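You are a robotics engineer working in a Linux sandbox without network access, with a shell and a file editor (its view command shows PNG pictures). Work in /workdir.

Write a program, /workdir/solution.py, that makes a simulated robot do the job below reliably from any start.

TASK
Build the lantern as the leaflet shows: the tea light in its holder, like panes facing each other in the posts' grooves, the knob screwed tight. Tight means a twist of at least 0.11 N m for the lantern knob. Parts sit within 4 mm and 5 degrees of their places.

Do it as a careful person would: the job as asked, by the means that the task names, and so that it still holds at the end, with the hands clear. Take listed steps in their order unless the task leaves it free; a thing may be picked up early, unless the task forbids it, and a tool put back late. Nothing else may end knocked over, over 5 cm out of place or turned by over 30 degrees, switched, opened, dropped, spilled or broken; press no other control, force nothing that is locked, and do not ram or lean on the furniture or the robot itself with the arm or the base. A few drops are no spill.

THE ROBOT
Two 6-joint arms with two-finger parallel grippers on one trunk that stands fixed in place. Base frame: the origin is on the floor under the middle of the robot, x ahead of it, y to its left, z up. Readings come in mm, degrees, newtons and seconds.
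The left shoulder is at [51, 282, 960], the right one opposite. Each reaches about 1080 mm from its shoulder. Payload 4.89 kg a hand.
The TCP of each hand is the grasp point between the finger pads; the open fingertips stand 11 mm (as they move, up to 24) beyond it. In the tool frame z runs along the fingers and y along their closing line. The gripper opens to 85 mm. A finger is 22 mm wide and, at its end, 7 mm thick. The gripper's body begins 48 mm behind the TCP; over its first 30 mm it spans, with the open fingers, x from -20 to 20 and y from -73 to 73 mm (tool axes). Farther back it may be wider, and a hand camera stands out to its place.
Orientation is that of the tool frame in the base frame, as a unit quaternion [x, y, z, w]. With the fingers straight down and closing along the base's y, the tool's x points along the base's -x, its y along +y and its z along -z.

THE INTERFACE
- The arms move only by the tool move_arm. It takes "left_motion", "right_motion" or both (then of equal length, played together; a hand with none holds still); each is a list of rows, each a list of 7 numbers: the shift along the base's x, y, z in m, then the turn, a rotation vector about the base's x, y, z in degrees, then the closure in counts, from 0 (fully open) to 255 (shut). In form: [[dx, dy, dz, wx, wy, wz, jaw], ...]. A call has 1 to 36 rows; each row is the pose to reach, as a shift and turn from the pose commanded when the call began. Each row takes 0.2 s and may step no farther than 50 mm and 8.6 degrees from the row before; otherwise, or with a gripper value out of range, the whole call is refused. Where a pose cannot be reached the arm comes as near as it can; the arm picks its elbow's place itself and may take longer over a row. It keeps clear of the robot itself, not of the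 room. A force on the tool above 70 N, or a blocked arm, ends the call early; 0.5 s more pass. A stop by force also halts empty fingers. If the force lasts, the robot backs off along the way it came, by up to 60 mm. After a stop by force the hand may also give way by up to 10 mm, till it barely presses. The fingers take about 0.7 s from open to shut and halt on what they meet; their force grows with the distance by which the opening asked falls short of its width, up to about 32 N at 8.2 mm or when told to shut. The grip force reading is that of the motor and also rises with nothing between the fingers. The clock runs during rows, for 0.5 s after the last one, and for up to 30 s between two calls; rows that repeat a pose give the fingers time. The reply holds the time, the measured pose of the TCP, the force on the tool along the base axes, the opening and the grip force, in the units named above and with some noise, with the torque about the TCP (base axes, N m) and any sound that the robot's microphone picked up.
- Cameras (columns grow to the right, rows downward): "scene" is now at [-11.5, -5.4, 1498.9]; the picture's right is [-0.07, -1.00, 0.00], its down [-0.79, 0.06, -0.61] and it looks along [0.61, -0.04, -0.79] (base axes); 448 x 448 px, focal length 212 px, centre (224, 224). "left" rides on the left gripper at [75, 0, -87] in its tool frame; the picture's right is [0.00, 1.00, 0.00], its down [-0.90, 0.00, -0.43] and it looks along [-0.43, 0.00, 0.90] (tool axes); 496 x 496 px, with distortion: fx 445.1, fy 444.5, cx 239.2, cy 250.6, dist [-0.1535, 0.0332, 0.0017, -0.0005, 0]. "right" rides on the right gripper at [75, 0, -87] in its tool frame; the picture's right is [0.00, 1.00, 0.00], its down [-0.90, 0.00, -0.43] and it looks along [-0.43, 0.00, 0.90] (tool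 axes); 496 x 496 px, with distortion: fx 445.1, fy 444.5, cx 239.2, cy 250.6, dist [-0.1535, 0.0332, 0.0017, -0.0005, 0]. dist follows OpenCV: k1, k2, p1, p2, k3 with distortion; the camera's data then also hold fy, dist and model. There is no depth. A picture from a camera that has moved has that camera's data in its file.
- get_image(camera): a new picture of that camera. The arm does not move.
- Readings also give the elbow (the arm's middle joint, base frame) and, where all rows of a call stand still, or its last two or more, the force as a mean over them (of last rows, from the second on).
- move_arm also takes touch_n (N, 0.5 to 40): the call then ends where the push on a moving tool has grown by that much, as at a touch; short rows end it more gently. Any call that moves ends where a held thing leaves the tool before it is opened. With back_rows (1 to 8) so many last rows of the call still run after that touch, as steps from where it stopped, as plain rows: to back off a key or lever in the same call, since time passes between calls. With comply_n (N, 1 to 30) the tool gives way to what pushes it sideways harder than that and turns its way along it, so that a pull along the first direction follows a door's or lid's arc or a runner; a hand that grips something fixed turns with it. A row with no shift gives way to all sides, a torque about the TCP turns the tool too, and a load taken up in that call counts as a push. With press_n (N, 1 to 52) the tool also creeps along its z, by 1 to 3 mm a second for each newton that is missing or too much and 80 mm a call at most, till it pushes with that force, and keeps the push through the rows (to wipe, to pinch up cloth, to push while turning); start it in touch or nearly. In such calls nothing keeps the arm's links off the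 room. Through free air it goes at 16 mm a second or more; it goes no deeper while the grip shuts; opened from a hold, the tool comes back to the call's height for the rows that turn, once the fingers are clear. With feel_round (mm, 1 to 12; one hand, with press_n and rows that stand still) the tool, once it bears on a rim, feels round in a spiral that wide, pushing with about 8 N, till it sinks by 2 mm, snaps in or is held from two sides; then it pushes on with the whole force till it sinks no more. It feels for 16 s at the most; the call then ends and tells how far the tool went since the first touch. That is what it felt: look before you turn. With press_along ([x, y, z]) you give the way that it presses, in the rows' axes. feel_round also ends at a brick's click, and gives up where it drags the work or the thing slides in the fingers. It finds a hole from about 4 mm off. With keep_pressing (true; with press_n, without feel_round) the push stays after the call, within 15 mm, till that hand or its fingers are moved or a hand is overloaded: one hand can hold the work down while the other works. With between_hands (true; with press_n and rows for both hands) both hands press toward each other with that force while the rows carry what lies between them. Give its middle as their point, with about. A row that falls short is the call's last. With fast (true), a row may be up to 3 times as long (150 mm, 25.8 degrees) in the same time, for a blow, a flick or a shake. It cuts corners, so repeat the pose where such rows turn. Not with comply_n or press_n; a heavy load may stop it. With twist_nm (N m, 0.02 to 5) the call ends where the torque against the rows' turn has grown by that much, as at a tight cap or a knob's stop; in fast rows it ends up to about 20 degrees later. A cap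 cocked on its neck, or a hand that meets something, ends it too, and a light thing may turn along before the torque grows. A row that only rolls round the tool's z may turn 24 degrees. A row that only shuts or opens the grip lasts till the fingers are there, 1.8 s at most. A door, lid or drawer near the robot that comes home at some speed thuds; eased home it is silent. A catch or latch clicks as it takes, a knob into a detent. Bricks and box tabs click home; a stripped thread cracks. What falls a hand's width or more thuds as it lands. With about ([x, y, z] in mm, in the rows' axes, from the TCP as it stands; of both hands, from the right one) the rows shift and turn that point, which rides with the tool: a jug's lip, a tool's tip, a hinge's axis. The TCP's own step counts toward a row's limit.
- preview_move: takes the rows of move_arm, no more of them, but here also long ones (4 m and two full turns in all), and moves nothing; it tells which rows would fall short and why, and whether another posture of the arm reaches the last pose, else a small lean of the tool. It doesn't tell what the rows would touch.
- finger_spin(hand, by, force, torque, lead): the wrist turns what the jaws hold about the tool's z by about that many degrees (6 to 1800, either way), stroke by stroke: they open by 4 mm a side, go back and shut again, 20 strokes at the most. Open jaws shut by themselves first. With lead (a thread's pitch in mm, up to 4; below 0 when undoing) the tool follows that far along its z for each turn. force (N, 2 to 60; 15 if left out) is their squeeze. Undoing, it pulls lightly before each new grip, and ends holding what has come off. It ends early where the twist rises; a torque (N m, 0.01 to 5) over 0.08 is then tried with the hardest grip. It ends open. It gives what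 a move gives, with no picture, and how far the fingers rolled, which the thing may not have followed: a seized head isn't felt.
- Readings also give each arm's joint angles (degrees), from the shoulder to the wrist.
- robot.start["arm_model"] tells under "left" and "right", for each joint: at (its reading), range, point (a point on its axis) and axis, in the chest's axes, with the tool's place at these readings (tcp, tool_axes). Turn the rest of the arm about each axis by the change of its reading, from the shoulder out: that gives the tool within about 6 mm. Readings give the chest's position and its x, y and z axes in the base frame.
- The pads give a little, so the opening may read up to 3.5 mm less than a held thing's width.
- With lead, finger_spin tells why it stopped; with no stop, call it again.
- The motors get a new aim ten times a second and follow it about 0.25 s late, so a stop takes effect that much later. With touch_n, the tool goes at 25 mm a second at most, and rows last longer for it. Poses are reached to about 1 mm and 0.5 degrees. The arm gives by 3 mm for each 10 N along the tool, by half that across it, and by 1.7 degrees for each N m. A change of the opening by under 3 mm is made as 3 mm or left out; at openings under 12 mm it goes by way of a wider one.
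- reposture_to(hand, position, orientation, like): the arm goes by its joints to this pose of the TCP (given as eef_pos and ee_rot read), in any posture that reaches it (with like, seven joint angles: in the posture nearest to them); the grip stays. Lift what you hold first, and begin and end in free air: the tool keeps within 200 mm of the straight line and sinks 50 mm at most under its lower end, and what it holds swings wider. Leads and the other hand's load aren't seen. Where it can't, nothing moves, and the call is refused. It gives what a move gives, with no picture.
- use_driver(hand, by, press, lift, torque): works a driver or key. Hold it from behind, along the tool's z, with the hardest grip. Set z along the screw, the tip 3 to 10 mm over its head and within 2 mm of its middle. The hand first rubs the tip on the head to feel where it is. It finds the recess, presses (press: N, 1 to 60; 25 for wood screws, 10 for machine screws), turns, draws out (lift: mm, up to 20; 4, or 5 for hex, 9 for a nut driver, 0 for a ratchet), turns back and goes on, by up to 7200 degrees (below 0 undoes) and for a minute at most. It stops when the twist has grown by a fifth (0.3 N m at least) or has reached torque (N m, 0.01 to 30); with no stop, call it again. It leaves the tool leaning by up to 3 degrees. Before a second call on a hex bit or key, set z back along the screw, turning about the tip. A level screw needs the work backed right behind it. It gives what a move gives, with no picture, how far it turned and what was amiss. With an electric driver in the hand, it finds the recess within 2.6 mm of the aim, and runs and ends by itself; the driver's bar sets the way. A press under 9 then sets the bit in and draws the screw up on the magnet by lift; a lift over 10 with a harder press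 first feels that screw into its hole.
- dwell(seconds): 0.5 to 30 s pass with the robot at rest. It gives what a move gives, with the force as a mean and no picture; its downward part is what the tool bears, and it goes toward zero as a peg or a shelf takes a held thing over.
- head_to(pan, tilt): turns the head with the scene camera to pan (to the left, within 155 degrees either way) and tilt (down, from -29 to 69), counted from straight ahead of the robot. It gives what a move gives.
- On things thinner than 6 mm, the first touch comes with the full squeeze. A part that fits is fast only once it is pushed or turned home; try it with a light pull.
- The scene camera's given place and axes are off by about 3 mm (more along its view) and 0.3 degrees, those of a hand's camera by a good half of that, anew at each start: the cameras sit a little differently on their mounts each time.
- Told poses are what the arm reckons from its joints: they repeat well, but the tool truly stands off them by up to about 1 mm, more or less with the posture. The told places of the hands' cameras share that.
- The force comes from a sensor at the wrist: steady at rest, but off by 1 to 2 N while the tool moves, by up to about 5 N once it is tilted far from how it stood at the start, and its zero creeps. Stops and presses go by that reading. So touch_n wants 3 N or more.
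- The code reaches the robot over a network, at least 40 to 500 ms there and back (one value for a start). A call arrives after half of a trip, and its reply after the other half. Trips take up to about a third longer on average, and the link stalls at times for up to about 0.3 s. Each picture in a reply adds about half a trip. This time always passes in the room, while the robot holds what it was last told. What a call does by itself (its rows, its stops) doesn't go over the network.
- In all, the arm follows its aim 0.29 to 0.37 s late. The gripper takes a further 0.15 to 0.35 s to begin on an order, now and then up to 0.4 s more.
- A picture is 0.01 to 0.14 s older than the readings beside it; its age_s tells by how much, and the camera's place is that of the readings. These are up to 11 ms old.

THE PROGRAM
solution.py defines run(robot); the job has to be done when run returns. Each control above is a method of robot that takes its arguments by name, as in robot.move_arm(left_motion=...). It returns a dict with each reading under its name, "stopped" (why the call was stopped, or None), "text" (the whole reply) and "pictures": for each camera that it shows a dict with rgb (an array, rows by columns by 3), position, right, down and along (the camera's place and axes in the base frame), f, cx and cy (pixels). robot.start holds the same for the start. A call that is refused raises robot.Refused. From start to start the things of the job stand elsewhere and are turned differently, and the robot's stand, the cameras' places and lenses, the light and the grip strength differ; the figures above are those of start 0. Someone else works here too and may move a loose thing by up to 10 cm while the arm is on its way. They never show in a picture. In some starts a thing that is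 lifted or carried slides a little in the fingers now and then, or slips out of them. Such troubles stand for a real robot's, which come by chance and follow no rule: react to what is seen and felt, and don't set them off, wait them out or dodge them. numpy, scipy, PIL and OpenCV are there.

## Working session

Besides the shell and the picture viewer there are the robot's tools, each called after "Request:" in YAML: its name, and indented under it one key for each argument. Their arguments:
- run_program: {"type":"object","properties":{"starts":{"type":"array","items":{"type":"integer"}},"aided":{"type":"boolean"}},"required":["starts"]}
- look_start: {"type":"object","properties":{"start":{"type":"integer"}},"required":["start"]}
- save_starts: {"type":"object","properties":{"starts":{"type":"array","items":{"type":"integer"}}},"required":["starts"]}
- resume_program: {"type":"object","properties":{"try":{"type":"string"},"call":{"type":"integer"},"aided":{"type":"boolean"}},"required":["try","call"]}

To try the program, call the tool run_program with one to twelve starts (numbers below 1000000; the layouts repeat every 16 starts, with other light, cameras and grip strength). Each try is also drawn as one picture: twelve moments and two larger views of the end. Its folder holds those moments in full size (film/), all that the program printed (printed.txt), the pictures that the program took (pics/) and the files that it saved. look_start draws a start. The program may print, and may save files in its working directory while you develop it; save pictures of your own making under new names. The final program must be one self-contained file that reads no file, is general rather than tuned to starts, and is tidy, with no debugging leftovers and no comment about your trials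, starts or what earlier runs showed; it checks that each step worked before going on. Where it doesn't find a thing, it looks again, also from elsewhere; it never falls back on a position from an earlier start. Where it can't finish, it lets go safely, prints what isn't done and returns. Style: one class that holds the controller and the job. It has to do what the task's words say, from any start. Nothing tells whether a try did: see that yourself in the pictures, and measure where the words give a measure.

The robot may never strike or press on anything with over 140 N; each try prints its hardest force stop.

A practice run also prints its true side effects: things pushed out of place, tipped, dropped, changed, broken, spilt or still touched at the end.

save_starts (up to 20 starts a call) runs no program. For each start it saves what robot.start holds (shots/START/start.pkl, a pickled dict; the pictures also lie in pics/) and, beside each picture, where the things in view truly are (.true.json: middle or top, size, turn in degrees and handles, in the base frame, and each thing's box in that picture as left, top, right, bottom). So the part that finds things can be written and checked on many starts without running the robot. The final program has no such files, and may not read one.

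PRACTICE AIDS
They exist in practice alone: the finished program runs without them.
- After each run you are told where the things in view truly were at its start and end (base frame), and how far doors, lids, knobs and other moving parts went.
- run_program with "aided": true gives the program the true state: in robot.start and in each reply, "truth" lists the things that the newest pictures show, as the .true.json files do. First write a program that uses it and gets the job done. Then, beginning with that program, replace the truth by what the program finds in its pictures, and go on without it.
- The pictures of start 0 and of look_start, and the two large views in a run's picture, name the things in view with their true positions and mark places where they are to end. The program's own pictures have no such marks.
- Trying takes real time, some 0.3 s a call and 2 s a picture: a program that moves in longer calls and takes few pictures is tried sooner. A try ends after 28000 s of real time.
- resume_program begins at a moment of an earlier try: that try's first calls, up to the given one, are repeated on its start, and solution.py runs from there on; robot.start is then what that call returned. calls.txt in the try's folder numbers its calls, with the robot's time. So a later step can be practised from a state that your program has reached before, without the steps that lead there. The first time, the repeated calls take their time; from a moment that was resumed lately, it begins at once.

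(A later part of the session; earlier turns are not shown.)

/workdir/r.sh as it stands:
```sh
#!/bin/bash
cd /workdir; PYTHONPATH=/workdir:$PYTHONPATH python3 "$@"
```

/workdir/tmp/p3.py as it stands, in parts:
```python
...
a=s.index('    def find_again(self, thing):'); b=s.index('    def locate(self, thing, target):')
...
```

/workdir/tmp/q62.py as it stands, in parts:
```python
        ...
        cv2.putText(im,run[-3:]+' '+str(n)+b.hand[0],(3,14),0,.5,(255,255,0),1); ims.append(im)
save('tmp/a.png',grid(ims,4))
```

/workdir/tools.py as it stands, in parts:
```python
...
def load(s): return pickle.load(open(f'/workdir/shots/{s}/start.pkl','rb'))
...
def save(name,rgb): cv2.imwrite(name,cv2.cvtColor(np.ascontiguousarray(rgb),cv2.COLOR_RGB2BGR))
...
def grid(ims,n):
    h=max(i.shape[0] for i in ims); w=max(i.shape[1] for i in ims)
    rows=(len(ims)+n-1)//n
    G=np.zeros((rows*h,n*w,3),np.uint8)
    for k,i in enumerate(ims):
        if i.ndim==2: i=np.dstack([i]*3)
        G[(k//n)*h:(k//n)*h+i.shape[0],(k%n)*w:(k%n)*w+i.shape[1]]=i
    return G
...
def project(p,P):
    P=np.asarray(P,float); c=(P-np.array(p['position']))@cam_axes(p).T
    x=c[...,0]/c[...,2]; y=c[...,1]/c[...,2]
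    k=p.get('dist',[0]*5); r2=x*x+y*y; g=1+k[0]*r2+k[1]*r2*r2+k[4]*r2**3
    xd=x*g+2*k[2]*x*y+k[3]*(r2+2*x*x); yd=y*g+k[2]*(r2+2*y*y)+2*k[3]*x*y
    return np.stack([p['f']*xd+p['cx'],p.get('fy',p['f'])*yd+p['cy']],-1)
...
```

Request:
run_program:
  starts: [200,201,202,203,204,205,206,207,208,209,210,211]

```text
start 200: the program ran to its end; ended at 1202 s after 538 calls; force stops 0; side effects: none; picture: runs/049_start200/film.png
truly, at the start (base frame, mm): tea light holder middle [696.0, -102.0, 776.0], turned 121.0 degrees; battery tea light middle [845.0, -285.0, 790.0], turned -90.0 degrees; lantern post middle [755.0, 5.0, 836.0], turned 0.0 degrees; lantern post middle [755.0, 60.0, 836.0], turned -90.0 degrees; lantern post middle [755.0, 115.0, 836.0], turned 180.0 degrees; lantern post middle [755.0, 170.0, 836.0], turned -90.0 degrees; berry pane middle [866.0, 185.0, 821.0], turned -90.0 degrees; blue flower pane middle [866.0, 50.0, 821.0], turned -90.0 degrees; berry pane middle [926.0, 50.0, 821.0], turned -90.0 degrees; blue flower pane middle [926.0, 185.0, 821.0], turned -90.0 degrees; lantern top frame middle [757.0, -405.0, 777.0], turned -90.0 degrees; lantern roof middle [990.0, -401.0, 803.0], turned -78.0 degrees; lantern knob middle [932.0, -77.0, 783.0], turned -180.0 degrees; lantern base middle [830.0, -150.0, 783.0], turned -90.0 degrees; lantern work board middle [835.0, -150.0, 775.0], turned -90.0 degrees
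truly, at the end (base frame, mm): lantern post middle [779.0, -199.0, 842.0], turned -1.0 degrees; lantern post middle [880.0, -100.0, 842.0], turned 179.0 degrees; lantern post middle [879.0, -201.0, 842.0], turned 89.0 degrees; lantern post middle [781.0, -99.0, 842.0], turned -91.0 degrees; berry pane middle [780.0, -149.0, 845.0], turned -90.0 degrees; blue flower pane middle [829.0, -200.0, 845.0], turned 180.0 degrees; blue flower pane middle [830.0, -100.0, 845.0], turned 0.0 degrees; lantern top frame middle [830.0, -150.0, 908.0], turned -91.0 degrees; lantern roof middle [830.0, -150.0, 943.0], turned -92.0 degrees; lantern knob middle [830.0, -150.0, 981.0], turned 177.0 degrees
truly, parts that move: drying box door turns from 0 (shut) to 110 (open) degrees: 0 at the start, 0 to 0 on the way, 0 at the end; drying box knob turns from -35 (shut) to 35 (open) degrees: -35 at the start, -35 to -35 on the way, -35 at the end
Starting on the knob again: the knob is not where it was.
The lantern is built.

start 201: the program ran to its end; ended at 1114 s after 465 calls; force stops 0; side effects: none; picture: runs/049_start201/film.png
truly, at the start (base frame, mm): tea light holder middle [660.0, 60.0, 776.0], turned 77.0 degrees; battery tea light middle [695.0, -185.0, 790.0], turned -90.0 degrees; lantern post middle [605.0, 105.0, 836.0], turned 0.0 degrees; lantern post middle [605.0, 160.0, 836.0], turned -90.0 degrees; lantern post middle [605.0, 215.0, 836.0], turned 180.0 degrees; lantern post middle [605.0, 270.0, 836.0], turned -90.0 degrees; berry pane middle [716.0, 285.0, 821.0], turned -90.0 degrees; blue flower pane middle [716.0, 150.0, 821.0], turned -90.0 degrees; berry pane middle [776.0, 150.0, 821.0], turned -90.0 degrees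; blue flower pane middle [776.0, 285.0, 821.0], turned -90.0 degrees; lantern top frame middle [607.0, -305.0, 777.0], turned -90.0 degrees; lantern roof middle [869.0, -247.0, 800.0], turned -79.0 degrees; lantern knob middle [799.0, -43.0, 783.0], turned -141.0 degrees; lantern base middle [680.0, -50.0, 783.0], turned -90.0 degrees; lantern work board middle [685.0, -50.0, 775.0], turned -90.0 degrees
truly, at the end (base frame, mm): lantern post middle [629.0, -99.0, 842.0], turned -2.0 degrees; lantern post middle [731.0, -1.0, 842.0], turned 178.0 degrees; lantern post middle [729.0, -101.0, 842.0], turned 88.0 degrees; lantern post middle [631.0, 1.0, 842.0], turned -92.0 degrees; berry pane middle [679.0, -100.0, 845.0], turned -1.0 degrees; berry pane middle [681.0, 0.0, 845.0], turned -1.0 degrees; blue flower pane middle [630.0, -49.0, 845.0], turned -91.0 degrees; lantern top frame middle [680.0, -50.0, 908.0], turned -92.0 degrees; lantern roof middle [680.0, -50.0, 943.0], turned -93.0 degrees; lantern knob middle [680.0, -50.0, 981.0], turned 66.0 degrees
truly, parts that move: drying box door turns from 0 (shut) to 110 (open) degrees: 0 at the start, 0 to 0 on the way, 0 at the end; drying box knob turns from -35 (shut) to 35 (open) degrees: -35 at the start, -35 to -35 on the way, -35 at the end
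The lantern is built.

start 202: the program ran to its end; ended at 1038 s after 490 calls; force stops 0; side effects: none; picture: runs/049_start202/film.png
truly, at the start (base frame, mm): tea light holder middle [715.0, -185.0, 776.0], turned -90.0 degrees; battery tea light middle [639.0, -5.0, 790.0], turned 156.0 degrees; lantern post middle [705.0, 105.0, 836.0], turned 0.0 degrees; lantern post middle [705.0, 160.0, 836.0], turned -90.0 degrees; lantern post middle [705.0, 215.0, 836.0], turned 180.0 degrees; lantern post middle [705.0, 270.0, 836.0], turned -90.0 degrees; berry pane middle [816.0, 285.0, 821.0], turned -90.0 degrees; blue flower pane middle [816.0, 150.0, 821.0], turned -90.0 degrees; berry pane middle [876.0, 150.0, 821.0], turned -90.0 degrees; blue flower pane middle [876.0, 285.0, 821.0], turned -90.0 degrees; lantern top frame middle [707.0, -305.0, 777.0], turned -90.0 degrees; lantern roof middle [875.0, -305.0, 803.0], turned -90.0 degrees; lantern knob middle [910.0, -134.0, 783.0], turned 149.0 degrees; lantern base middle [780.0, -50.0, 783.0], turned -90.0 degrees; lantern work board middle [785.0, -50.0, 775.0], turned -90.0 degrees
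truly, at the end (base frame, mm): lantern post middle [729.0, -99.0, 842.0], turned 0.0 degrees; lantern post middle [731.0, 1.0, 842.0], turned -91.0 degrees; lantern post middle [831.0, -1.0, 842.0], turned 178.0 degrees; berry pane middle [730.0, -49.0, 845.0], turned -91.0 degrees; blue flower pane middle [781.0, 0.0, 845.0], turned -1.0 degrees; blue flower pane middle [779.0, -100.0, 845.0], turned -1.0 degrees; lantern top frame middle [780.0, -50.0, 908.0], turned -91.0 degrees; lantern roof middle [780.0, -50.0, 943.0], turned -91.0 degrees; lantern knob middle [780.0, -50.0, 981.0], turned 73.0 degrees
truly, parts that move: drying box door turns from 0 (shut) to 110 (open) degrees: 0 at the start, 0 to 0 on the way, 0 at the end; drying box knob turns from -35 (shut) to 35 (open) degrees: -35 at the start, -35 to -35 on the way, -35 at the end
Starting on the holder again: the holder is not where it was.
The lantern is built.

start 203: the program ran to its end; ended at 953 s after 468 calls; force stops 0; side effects: none; picture: runs/049_start203/film.png
truly, at the start (base frame, mm): tea light holder middle [665.0, -235.0, 776.0], turned -90.0 degrees; battery tea light middle [626.0, -46.0, 790.0], turned -64.0 degrees; lantern post middle [655.0, 55.0, 836.0], turned 0.0 degrees; lantern post middle [655.0, 110.0, 836.0], turned -90.0 degrees; lantern post middle [655.0, 165.0, 836.0], turned 180.0 degrees; lantern post middle [655.0, 220.0, 836.0], turned -90.0 degrees; berry pane middle [766.0, 235.0, 821.0], turned -90.0 degrees; blue flower pane middle [766.0, 100.0, 821.0], turned -90.0 degrees; berry pane middle [826.0, 100.0, 821.0], turned -90.0 degrees; blue flower pane middle [826.0, 235.0, 821.0], turned -90.0 degrees; lantern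 top frame middle [657.0, -355.0, 777.0], turned -90.0 degrees; lantern roof middle [897.0, -400.0, 803.0], turned -157.0 degrees; lantern knob middle [894.0, -92.0, 783.0], turned 131.0 degrees; lantern base middle [730.0, -100.0, 783.0], turned -90.0 degrees; 34 mm flat brush middle [778.0, 602.0, 774.0], turned -155.0 degrees; lantern work board middle [735.0, -100.0, 775.0], turned -90.0 degrees
truly, at the end (base frame, mm): lantern post middle [680.0, -150.0, 842.0], turned -1.0 degrees; lantern post middle [780.0, -50.0, 842.0], turned 180.0 degrees; lantern post middle [680.0, -50.0, 842.0], turned -91.0 degrees; berry pane middle [730.0, -50.0, 845.0], turned -1.0 degrees; blue flower pane middle [680.0, -99.0, 845.0], turned -91.0 degrees; lantern top frame middle [730.0, -100.0, 908.0], turned -91.0 degrees; lantern roof middle [730.0, -100.0, 943.0], turned 178.0 degrees; lantern knob middle [730.0, -100.0, 981.0], turned 53.0 degrees
truly, parts that move: drying box door turns from 0 (shut) to 110 (open) degrees: 0 at the start, 0 to 0 on the way, 0 at the end; drying box knob turns from -35 (shut) to 35 (open) degrees: -35 at the start, -35 to -35 on the way, -35 at the end
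The lantern is built.

start 204: the program ran to its end; ended at 971 s after 484 calls; force stops 0; side effects: none; picture: runs/049_start204/film.png
truly, at the start (base frame, mm): tea light holder middle [665.0, -235.0, 776.0], turned -90.0 degrees; battery tea light middle [745.0, -235.0, 790.0], turned -90.0 degrees; lantern post middle [655.0, 55.0, 836.0], turned 0.0 degrees; lantern post middle [655.0, 110.0, 836.0], turned -90.0 degrees; lantern post middle [655.0, 165.0, 836.0], turned 180.0 degrees; lantern post middle [655.0, 220.0, 836.0], turned -90.0 degrees; berry pane middle [766.0, 235.0, 821.0], turned -90.0 degrees; blue flower pane middle [766.0, 100.0, 821.0], turned -90.0 degrees; berry pane middle [826.0, 100.0, 821.0], turned -90.0 degrees; blue flower pane middle [826.0, 235.0, 821.0], turned -90.0 degrees; lantern top frame middle [657.0, -355.0, 777.0], turned -90.0 degrees; lantern roof middle [825.0, -355.0, 803.0], turned -90.0 degrees; lantern knob middle [922.0, -235.0, 774.0], turned -112.0 degrees; lantern base middle [730.0, -100.0, 783.0], turned -90.0 degrees; lantern work board middle [735.0, -100.0, 775.0], turned -90.0 degrees
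truly, at the end (base frame, mm): lantern post middle [679.0, -150.0, 843.0], turned -2.0 degrees; lantern post middle [781.0, -51.0, 842.0], turned 179.0 degrees; lantern post middle [681.0, -49.0, 843.0], turned -91.0 degrees; berry pane middle [731.0, -50.0, 845.0], turned -1.0 degrees; berry pane middle [729.0, -151.0, 845.0], turned 0.0 degrees; blue flower pane middle [680.0, -99.0, 845.0], turned -91.0 degrees; lantern top frame middle [730.0, -100.0, 909.0], turned -91.0 degrees; lantern roof middle [730.0, -100.0, 943.0], turned -92.0 degrees; lantern knob middle [730.0, -100.0, 981.0], turned -98.0 degrees
truly, parts that move: drying box door turns from 0 (shut) to 110 (open) degrees: 0 at the start, 0 to 0 on the way, 0 at the end
The lantern is built.

start 205: the program ran to its end; ended at 1133 s after 509 calls; force stops 0; side effects: none; picture: runs/049_start205/film.png
truly, at the start (base frame, mm): tea light holder middle [715.0, -135.0, 776.0], turned -90.0 degrees; battery tea light middle [863.0, 111.0, 790.0], turned -88.0 degrees; lantern post middle [705.0, 155.0, 836.0], turned 0.0 degrees; lantern post middle [705.0, 210.0, 836.0], turned -90.0 degrees; lantern post middle [705.0, 265.0, 836.0], turned 180.0 degrees; lantern post middle [705.0, 320.0, 836.0], turned -90.0 degrees; berry pane middle [816.0, 335.0, 821.0], turned -90.0 degrees; blue flower pane middle [816.0, 200.0, 821.0], turned -90.0 degrees; berry pane middle [876.0, 200.0, 821.0], turned -90.0 degrees; blue flower pane middle [876.0, 335.0, 821.0], turned -90.0 degrees; lantern top frame middle [707.0, -255.0, 777.0], turned -90.0 degrees; lantern roof middle [961.0, -244.0, 802.0], turned 75.0 degrees; lantern knob middle [926.0, -65.0, 783.0],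 turned 3.0 degrees; lantern base middle [780.0, 0.0, 783.0], turned -90.0 degrees; lantern work board middle [785.0, 0.0, 775.0], turned -90.0 degrees
truly, at the end (base frame, mm): lantern post middle [729.0, -50.0, 842.0], turned -1.0 degrees; lantern post middle [730.0, 50.0, 842.0], turned -91.0 degrees; lantern post middle [830.0, 49.0, 842.0], turned 179.0 degrees; berry pane middle [730.0, 0.0, 845.0], turned -90.0 degrees; blue flower pane middle [780.0, 50.0, 845.0], turned 180.0 degrees; lantern top frame middle [780.0, 0.0, 908.0], turned -1.0 degrees; lantern roof middle [780.0, 0.0, 943.0], turned 88.0 degrees; lantern knob middle [780.0, 0.0, 981.0], turned -14.0 degrees
truly, parts that move: drying box door turns from 0 (shut) to 110 (open) degrees: 0 at the start, 0 to 0 on the way, 0 at the end; drying box knob turns from -35 (shut) to 35 (open) degrees: -35 at the start, -35 to -35 on the way, -35 at the end
The lantern is built.

start 206: the program ran to its end; ended at 1021 s after 467 calls; force stops 0; side effects: none; picture: runs/049_start206/film.png
truly, at the start (base frame, mm): tea light holder middle [599.0, -43.0, 776.0], turned -93.0 degrees; battery tea light middle [745.0, -235.0, 790.0], turned -90.0 degrees; lantern post middle [655.0, 55.0, 836.0], turned 0.0 degrees; lantern post middle [655.0, 110.0, 836.0], turned -90.0 degrees; lantern post middle [655.0, 165.0, 836.0], turned 180.0 degrees; lantern post middle [655.0, 220.0, 836.0], turned -90.0 degrees; berry pane middle [766.0, 235.0, 821.0], turned -90.0 degrees; blue flower pane middle [766.0, 100.0, 821.0], turned -90.0 degrees; berry pane middle [826.0, 100.0, 821.0], turned -90.0 degrees; blue flower pane middle [826.0, 235.0, 821.0], turned -90.0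 degrees; lantern top frame middle [657.0, -355.0, 777.0], turned -90.0 degrees; lantern roof middle [965.0, -340.0, 794.0], turned 50.0 degrees; lantern knob middle [858.0, -125.0, 783.0], turned -79.0 degrees; lantern base middle [730.0, -100.0, 783.0], turned -90.0 degrees; lantern work board middle [735.0, -100.0, 775.0], turned -90.0 degrees
truly, at the end (base frame, mm): lantern post middle [679.0, -149.0, 842.0], turned -2.0 degrees; lantern post middle [781.0, -51.0, 842.0], turned 179.0 degrees; lantern post middle [681.0, -49.0, 842.0], turned -90.0 degrees; berry pane middle [731.0, -50.0, 845.0], turned -1.0 degrees; blue flower pane middle [680.0, -99.0, 845.0], turned -91.0 degrees; lantern top frame middle [730.0, -100.0, 908.0], turned -91.0 degrees; lantern roof middle [730.0, -100.0, 943.0], turned 90.0 degrees; lantern knob middle [730.0, -100.0, 981.0], turned 146.0 degrees
truly, parts that move: drying box door turns from 0 (shut) to 110 (open) degrees: 0 at the start, 0 to 0 on the way, 0 at the end; drying box knob turns from -35 (shut) to 35 (open) degrees: -35 at the start, -35 to -35 on the way, -35 at the end
The lantern is built.

start 207: the program ran to its end; ended at 1018 s after 473 calls; force stops 0; side effects: none; picture: runs/049_start207/film.png
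truly, at the start (base frame, mm): tea light holder middle [618.0, -19.0, 776.0], turned 30.0 degrees; battery tea light middle [745.0, -235.0, 790.0], turned -90.0 degrees; lantern post middle [655.0, 55.0, 836.0], turned 0.0 degrees; lantern post middle [655.0, 110.0, 836.0], turned -90.0 degrees; lantern post middle [655.0, 165.0, 836.0], turned 180.0 degrees; lantern post middle [655.0, 220.0, 836.0], turned -90.0 degrees; berry pane middle [766.0, 235.0, 821.0], turned -90.0 degrees; blue flower pane middle [766.0, 100.0, 821.0], turned -90.0 degrees; berry pane middle [826.0, 100.0, 821.0], turned -90.0 degrees; blue flower pane middle [826.0, 235.0, 821.0], turned -90.0 degrees; lantern top frame middle [657.0, -355.0, 777.0], turned -90.0 degrees; lantern roof middle [895.0, -292.0, 803.0], turned -76.0 degrees; lantern knob middle [879.0, -125.0, 783.0], turned 75.0 degrees; lantern base middle [730.0, -100.0, 783.0], turned -90.0 degrees; lantern work board middle [735.0, -100.0, 775.0], turned -90.0 degrees
truly, at the end (base frame, mm): lantern post middle [680.0, -150.0, 842.0], turned -1.0 degrees; lantern post middle [780.0, -50.0, 842.0], turned 179.0 degrees; lantern post middle [680.0, -50.0, 842.0], turned -91.0 degrees; berry pane middle [730.0, -50.0, 845.0], turned 0.0 degrees; blue flower pane middle [680.0, -99.0, 845.0], turned -90.0 degrees; lantern top frame middle [730.0, -100.0, 908.0], turned -91.0 degrees; lantern roof middle [730.0, -100.0, 943.0], turned -91.0 degrees; lantern knob middle [730.0, -100.0, 981.0], turned 29.0 degrees
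truly, parts that move: drying box door turns from 0 (shut) to 110 (open) degrees: 0 at the start, 0 to 0 on the way, 0 at the end; drying box knob turns from -35 (shut) to 35 (open) degrees: -35 at the start, -35 to -35 on the way, -35 at the end
The lantern is built.

start 208: the program ran to its end; ended at 1002 s after 473 calls; force stops 0; side effects: none; picture: runs/049_start208/film.png
truly, at the start (base frame, mm): tea light holder middle [766.0, 12.0, 776.0], turned -65.0 degrees; battery tea light middle [745.0, -235.0, 790.0], turned -90.0 degrees; lantern post middle [655.0, 55.0, 836.0], turned 0.0 degrees; lantern post middle [655.0, 110.0, 836.0], turned -90.0 degrees; lantern post middle [655.0, 165.0, 836.0], turned 180.0 degrees; lantern post middle [655.0, 220.0, 836.0], turned -90.0 degrees; berry pane middle [766.0, 235.0, 821.0], turned -90.0 degrees; blue flower pane middle [766.0, 100.0, 821.0], turned -90.0 degrees; berry pane middle [826.0, 100.0, 821.0], turned -90.0 degrees; blue flower pane middle [826.0, 235.0, 821.0], turned -90.0 degrees; lantern top frame middle [657.0, -355.0, 777.0], turned -90.0 degrees; lantern roof middle [906.0, -303.0, 802.0], turned -30.0 degrees; lantern knob middle [851.0, -164.0, 783.0], turned -115.0 degrees; lantern base middle [730.0, -100.0, 783.0], turned -90.0 degrees; lantern work board middle [735.0, -100.0, 775.0], turned -90.0 degrees; 34 mm flat brush middle [778.0, 602.0, 774.0], turned -155.0 degrees
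truly, at the end (base frame, mm): lantern post middle [680.0, -149.0, 842.0], turned -1.0 degrees; lantern post middle [781.0, -51.0, 842.0], turned 179.0 degrees; lantern post middle [681.0, -49.0, 842.0], turned -91.0 degrees; berry pane middle [731.0, -50.0, 845.0], turned -1.0 degrees; blue flower pane middle [680.0, -99.0, 845.0], turned -91.0 degrees; lantern top frame middle [730.0, -100.0, 908.0], turned -91.0 degrees; lantern roof middle [730.0, -100.0, 943.0], turned -2.0 degrees; lantern knob middle [730.0, -100.0, 981.0], turned 138.0 degrees
truly, parts that move: drying box door turns from 0 (shut) to 110 (open) degrees: 0 at the start, 0 to 0 on the way, 0 at the end; drying box knob turns from -35 (shut) to 35 (open) degrees: -35 at the start, -35 to -35 on the way, -35 at the end
The lantern is built.

start 209: the program ran to its end; ended at 1059 s after 500 calls; force stops 0; side effects: none; picture: runs/049_start209/film.png
truly, at the start (base frame, mm): tea light holder middle [765.0, -335.0, 776.0], turned -90.0 degrees; battery tea light middle [845.0, -335.0, 790.0], turned -90.0 degrees; lantern post middle [755.0, -45.0, 836.0], turned 0.0 degrees; lantern post middle [755.0, 10.0, 836.0], turned -90.0 degrees; lantern post middle [755.0, 65.0, 836.0], turned -180.0 degrees; lantern post middle [755.0, 120.0, 836.0], turned -90.0 degrees; berry pane middle [866.0, 135.0, 821.0], turned -90.0 degrees; blue flower pane middle [866.0, 0.0, 821.0], turned -90.0 degrees; berry pane middle [926.0, 0.0, 821.0], turned -90.0 degrees; blue flower pane middle [926.0, 135.0, 821.0], turned -90.0 degrees; lantern top frame middle [757.0, -455.0, 777.0], turned -90.0 degrees; lantern roof middle [925.0, -455.0, 803.0], turned -90.0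 degrees; lantern knob middle [975.0, -349.0, 783.0], turned -122.0 degrees; lantern base middle [830.0, -200.0, 783.0], turned -90.0 degrees; lantern work board middle [835.0, -200.0, 775.0], turned -90.0 degrees
truly, at the end (base frame, mm): lantern post middle [779.0, -249.0, 842.0], turned -1.0 degrees; lantern post middle [781.0, -149.0, 842.0], turned -91.0 degrees; lantern post middle [879.0, -251.0, 842.0], turned 89.0 degrees; lantern post middle [881.0, -151.0, 842.0], turned 179.0 degrees; berry pane middle [780.0, -198.0, 845.0], turned -91.0 degrees; blue flower pane middle [830.0, -250.0, 845.0], turned 179.0 degrees; blue flower pane middle [831.0, -150.0, 845.0], turned -1.0 degrees; lantern top frame middle [830.0, -200.0, 908.0], turned -91.0 degrees; lantern roof middle [830.0, -200.0, 943.0], turned -90.0 degrees; lantern knob middle [830.0, -200.0, 981.0], turned -122.0 degrees
truly, parts that move: drying box door turns from 0 (shut) to 110 (open) degrees: 0 at the start, 0 to 0 on the way, 0 at the end; drying box knob turns from -35 (shut) to 35 (open) degrees: -35 at the start, -35 to -35 on the way, -35 at the end
The lantern is built.

start 210: the program ran to its end; ended at 1146 s after 489 calls; force stops 0; side effects: none; picture: runs/049_start210/film.png
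truly, at the start (base frame, mm): tea light holder middle [715.0, -235.0, 776.0], turned -90.0 degrees; battery tea light middle [795.0, -235.0, 790.0], turned -90.0 degrees; lantern post middle [705.0, 55.0, 836.0], turned 0.0 degrees; lantern post middle [705.0, 110.0, 836.0], turned -90.0 degrees; lantern post middle [705.0, 165.0, 836.0], turned 180.0 degrees; lantern post middle [705.0, 220.0, 836.0], turned -90.0 degrees; berry pane middle [816.0, 235.0, 821.0], turned -90.0 degrees; blue flower pane middle [816.0, 100.0, 821.0], turned -90.0 degrees; berry pane middle [876.0, 100.0, 821.0], turned -90.0 degrees; blue flower pane middle [876.0, 235.0, 821.0], turned -90.0 degrees; lantern top frame middle [707.0, -355.0, 777.0], turned -90.0 degrees; lantern roof middle [875.0, -355.0, 803.0], turned -90.0 degrees; lantern knob middle [924.0, -196.0, 783.0], turned 143.0 degrees; lantern base middle [780.0, -100.0, 783.0], turned -90.0 degrees; lantern work board middle [785.0, -100.0, 775.0], turned -90.0 degrees
truly, at the end (base frame, mm): lantern post middle [729.0, -149.0, 842.0], turned -1.0 degrees; lantern post middle [831.0, -51.0, 842.0], turned 179.0 degrees; lantern post middle [731.0, -49.0, 842.0], turned -90.0 degrees; berry pane middle [780.0, -50.0, 845.0], turned -1.0 degrees; blue flower pane middle [730.0, -99.0, 845.0], turned -91.0 degrees; lantern top frame middle [780.0, -100.0, 908.0], turned -91.0 degrees; lantern roof middle [780.0, -100.0, 943.0], turned -92.0 degrees; lantern knob middle [780.0, -100.0, 981.0], turned 141.0 degrees
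truly, parts that move: drying box door turns from 0 (shut) to 110 (open) degrees: 0 at the start, 0 to 0 on the way, 0 at the end; drying box knob turns from -35 (shut) to 35 (open) degrees: -35 at the start, -35 to -35 on the way, -35 at the end
Starting on the holder again: a part slipped out of the fingers.
The lantern is built.

start 211: the program ran to its end; ended at 1201 s after 542 calls; force stops 0; side effects: none; picture: runs/049_start211/film.png
truly, at the start (base frame, mm): tea light holder middle [715.0, -40.0, 776.0], turned 136.0 degrees; battery tea light middle [745.0, -285.0, 790.0], turned -90.0 degrees; lantern post middle [655.0, 5.0, 836.0], turned 0.0 degrees; lantern post middle [655.0, 60.0, 836.0], turned -90.0 degrees; lantern post middle [655.0, 115.0, 836.0], turned 180.0 degrees; lantern post middle [655.0, 170.0, 836.0], turned -90.0 degrees; berry pane middle [766.0, 185.0, 821.0], turned -90.0 degrees; blue flower pane middle [766.0, 50.0, 821.0], turned -90.0 degrees; berry pane middle [826.0, 50.0, 821.0], turned -90.0 degrees; blue flower pane middle [826.0, 185.0, 821.0], turned -90.0 degrees; lantern top frame middle [657.0, -405.0, 777.0], turned -90.0 degrees; lantern roof middle [934.0, -410.0, 799.0], turned 46.0 degrees; lantern knob middle [837.0, -128.0, 783.0], turned -146.0 degrees; lantern base middle [730.0, -150.0, 783.0], turned -90.0 degrees; lantern work board middle [735.0, -150.0, 775.0], turned -90.0 degrees
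truly, at the end (base frame, mm): lantern post middle [679.0, -199.0, 842.0], turned -2.0 degrees; lantern post middle [781.0, -101.0, 842.0], turned 178.0 degrees; lantern post middle [779.0, -201.0, 842.0], turned 88.0 degrees; lantern post middle [681.0, -99.0, 842.0], turned -91.0 degrees; berry pane middle [731.0, -100.0, 845.0], turned -1.0 degrees; blue flower pane middle [680.0, -149.0, 845.0], turned -91.0 degrees; lantern top frame middle [730.0, -150.0, 908.0], turned -91.0 degrees; lantern roof middle [730.0, -150.0, 943.0], turned 89.0 degrees; lantern knob middle [730.0, -150.0, 981.0], turned 138.0 degrees
truly, parts that move: drying box door turns from 0 (shut) to 110 (open) degrees: 0 at the start, 0 to 0 on the way, 0 at the end; drying box knob turns from -35 (shut) to 35 (open) degrees: -35 at the start, -35 to -35 on the way, -35 at the end
Starting on the blue pane again: a part slipped out of the fingers.
Starting on the roof again: a part slipped out of the fingers.
The lantern is built.
```

View /workdir/runs/049_start211/film.png

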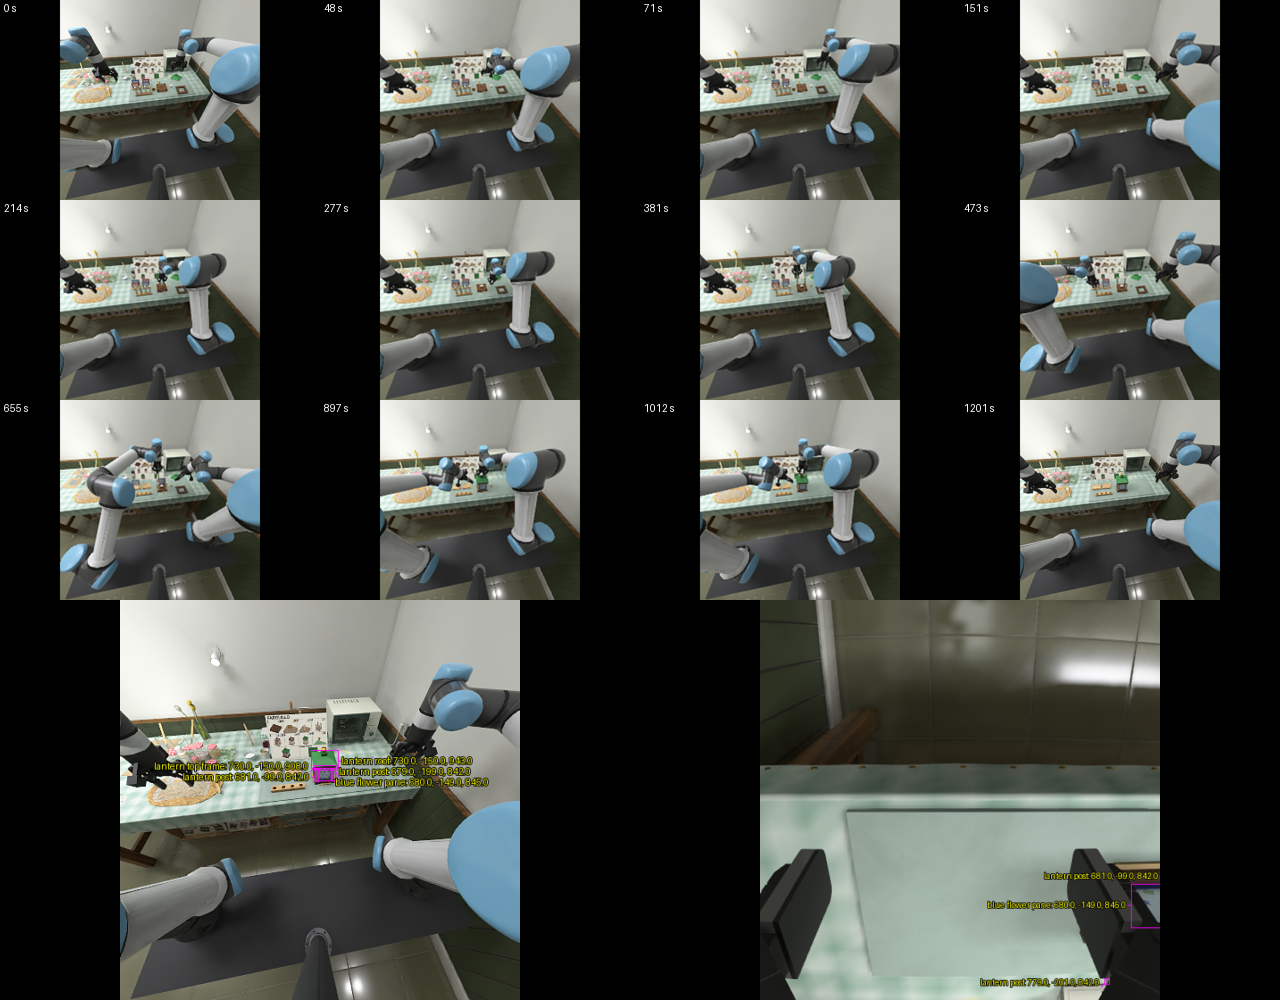

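```bash
cd /workdir; ls runs/049_start211 runs/049_start211/film; ls runs/049_start211/pics | wc -l; ls runs/049_start211/pics | tail -8; tail -30 runs/049_start211/calls.txt; cat runs/049_start211/printed.txt
```

```text
runs/049_start211:
calls.txt
film
film.png
pics
printed.txt
solution.py

runs/049_start211/film:
00_0s.png
01_48s.png
02_71s.png
03_151s.png
04_214s.png
05_277s.png
06_381s.png
07_473s.png
08_655s.png
09_897s.png
10_1012s.png
11_1201s.png
408
587_left.json
587_left.png
588_right.json
588_right.png
590_left.json
590_left.png
591_right.json
591_right.png
513 1057.8 s finger_spin
514 1059.5 s move_arm
515 1059.7 s get_image
516 1060.2 s get_image
517 1061.8 s move_arm
518 1103.3 s finger_spin
519 1105.0 s move_arm
520 1105.3 s get_image
521 1105.7 s get_image
522 1107.4 s move_arm
523 1149.3 s finger_spin
524 1151.0 s move_arm
525 1151.4 s get_image
526 1151.8 s get_image
527 1153.5 s move_arm
528 1166.8 s finger_spin
529 1168.5 s move_arm
530 1168.8 s get_image
531 1169.1 s get_image
532 1171.6 s move_arm
533 1184.9 s finger_spin
534 1186.6 s move_arm
535 1186.8 s get_image
536 1187.3 s get_image
537 1189.8 s move_arm
538 1190.0 s get_image
539 1190.4 s get_image
540 1194.5 s move_arm
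541 1196.7 s move_arm
542 1200.6 s move_arm
Starting on the blue pane again: a part slipped out of the fingers.
Starting on the roof again: a part slipped out of the fingers.
The lantern is built.
```

```bash
cd /workdir && cat > tmp/q67.py <<'EOF'
from tools import *
import glob, json, sys
run=sys.argv[1]; ims=[]
for r in sorted(glob.glob(f'/workdir/runs/{run}_*')):
    fs=sorted(glob.glob(r+'/pics/*_left.png')+glob.glob(r+'/pics/*_right.png'))
    side=[]
    for f in fs:
        j=json.load(open(f[:-3]+'json')); a=np.array(j['along']); side.append((f,a,np.array(j['position'])))
    # oblique side views late in the try
    obl=[f for f,a,p in side if -0.7<a[2]<-0.3 and abs(a[1])>0.4]
    def green_centre(f):
        im=cv2.imread(f)[...,::-1].astype(float); c=im[120:380,150:350]
        return ((c[...,1]>1.35*c[...,0])&(c[...,1]>1.25*c[...,2])).mean()
    last=obl[-1]; g=green_centre(last)
    before=[f for f in obl if green_centre(f)<0.25*g][-1]
    for f in (before,last):
        im=np.ascontiguousarray(cv2.imread(f)[::-1,::-1,::-1][60:440,70:430]); im=cv2.resize(im,(270,285),interpolation=cv2.INTER_AREA)
        cv2.putText(im,r[-3:]+' '+f.split('/')[-1][:-4],(3,14),0,.45,(255,0,0),1); ims.append(im)
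save('tmp/a.png',grid(ims,6))
EOF
./r.sh tmp/q67.py 049
```

```text
(no output)
```

View /workdir/tmp/a.png

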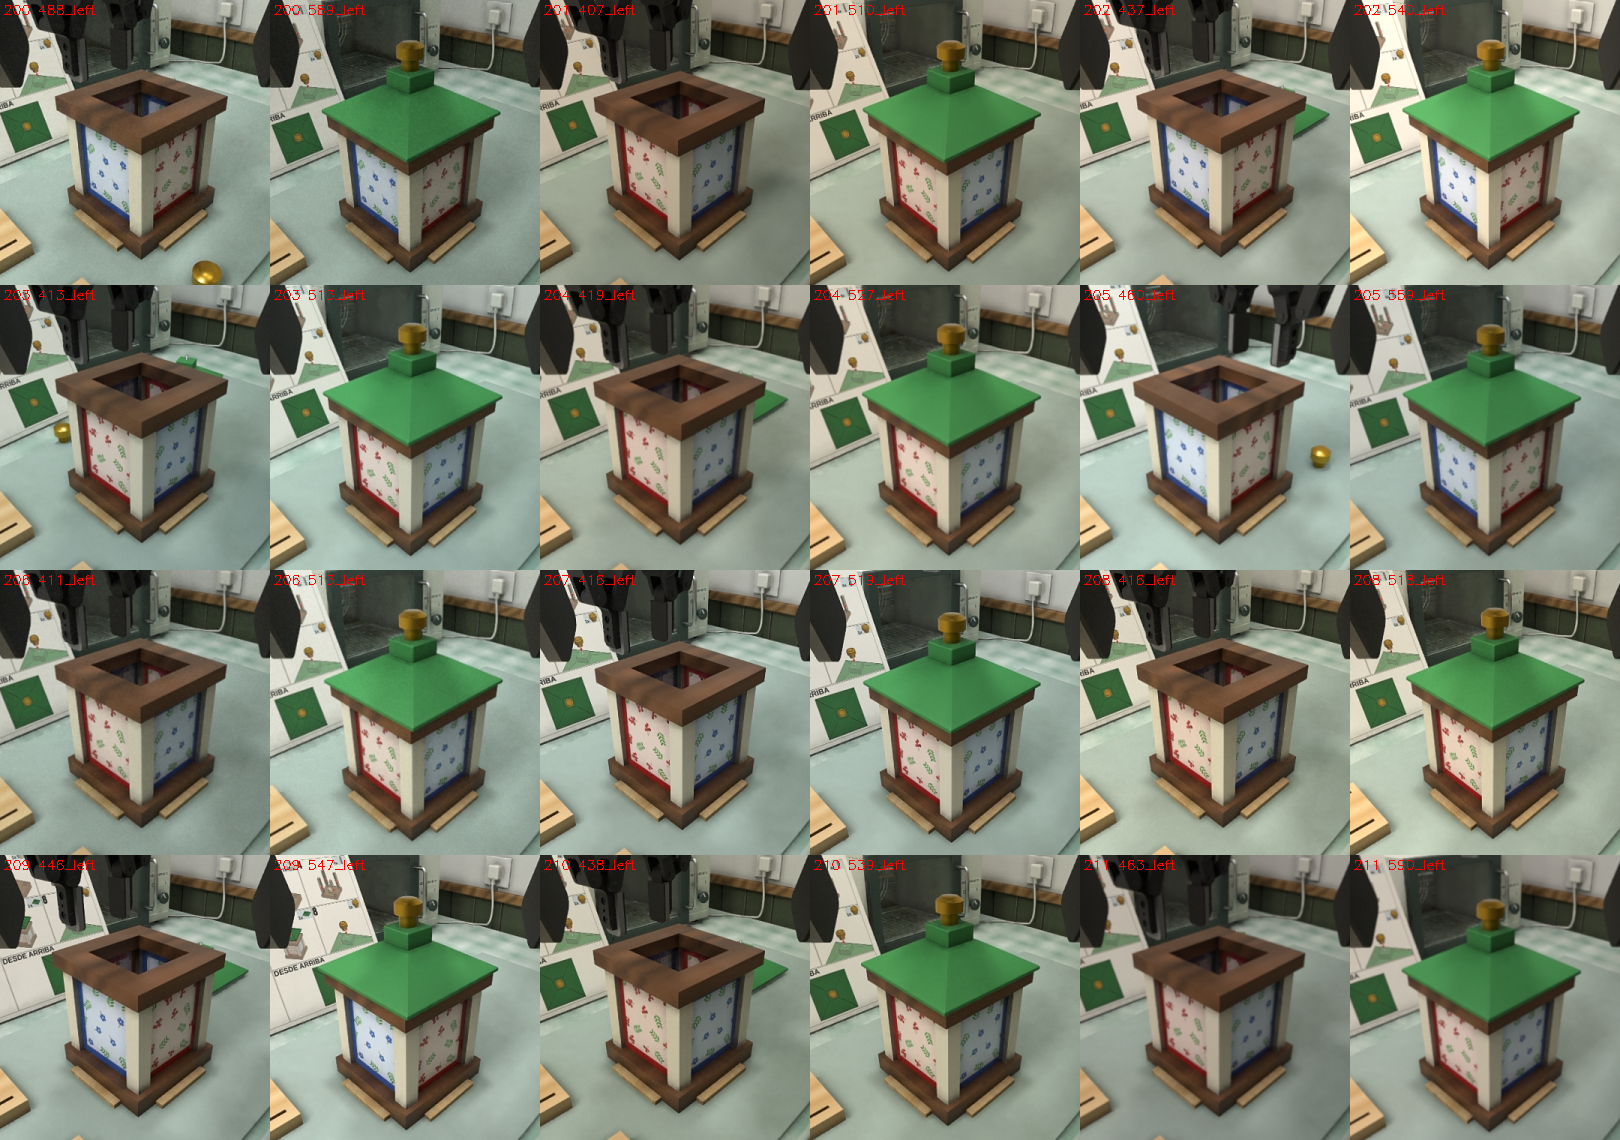

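```bash
cd /workdir && cat > tmp/q68.py <<'EOF'
from tools import *
import glob, json, sys
run=sys.argv[1]; ims=[]
for r in sorted(glob.glob(f'/workdir/runs/{run}_*')):
    fs=sorted(glob.glob(r+'/pics/*_left.png')+glob.glob(r+'/pics/*_right.png'))
    obl=[f for f in fs if (lambda a:-0.7<a[2]<-0.3 and abs(a[1])>0.4)(json.load(open(f[:-3]+'json'))['along'])]
    f=obl[int(len(obl)*0.44)]
    im=np.ascontiguousarray(cv2.imread(f)[::-1,::-1,::-1][130:450,90:410])
    cv2.putText(im,r[-3:]+' '+f.split('/')[-1][:-4],(3,14),0,.45,(255,0,0),1); ims.append(im)
save('tmp/a.png',grid(ims,4))
EOF
./r.sh tmp/q68.py 049; cmp solution.py tmp/final_v3.py && echo same
```

```text
solution.py tmp/final_v3.py differ: byte 12184, line 298
```

View /workdir/tmp/a.png

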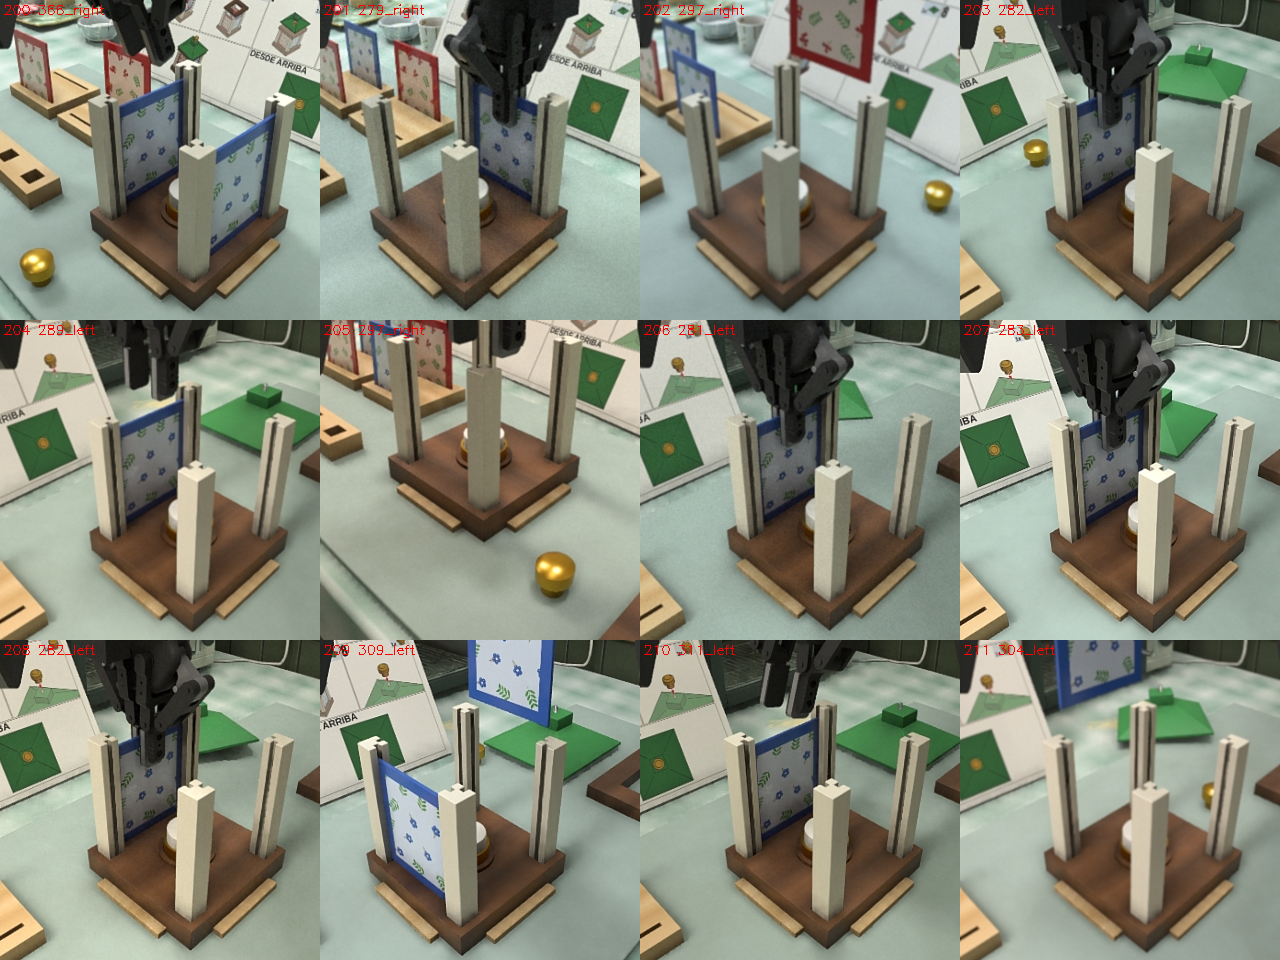

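```bash
cd /workdir && cmp solution.py runs/049_start211/solution.py && echo "solution.py is the file that ran"; ls -l tmp/final_v3.py solution.py; ls -d tmp/src_v1*; cp solution.py tmp/final_v4.py; rm -rf tmp/src_v12; cp -r src tmp/src_v12; grep -n "open(\|pickle\|^import\|^from\|print(" solution.py; grep -n "^class " solution.py; grep -n "#" solution.py | grep -v "# ----"
```

```text
solution.py is the file that ran
-rw-r--r-- 1 agent agent 85914 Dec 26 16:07 solution.py
-rw-r--r-- 1 agent agent 83912 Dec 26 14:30 tmp/final_v3.py
tmp/src_v1
tmp/src_v11
6:import itertools
7:from contextlib import contextmanager, suppress
8:from functools import lru_cache
9:from types import SimpleNamespace as Record
11:import cv2
12:import numpy as np
13:from numpy.linalg import inv as inverse
14:from scipy import ndimage
15:from scipy.spatial import ConvexHull
16:from scipy.spatial.transform import Rotation
1510:            print(f"Starting on the {thing.kind} again: {trouble}.")
1763:            print("The lantern is built.")
1765:            print(f"Stopped, as {trouble}. Not done: {', '.join(name for name, _ in steps)}.")
1057:class LanternBuilder:
```

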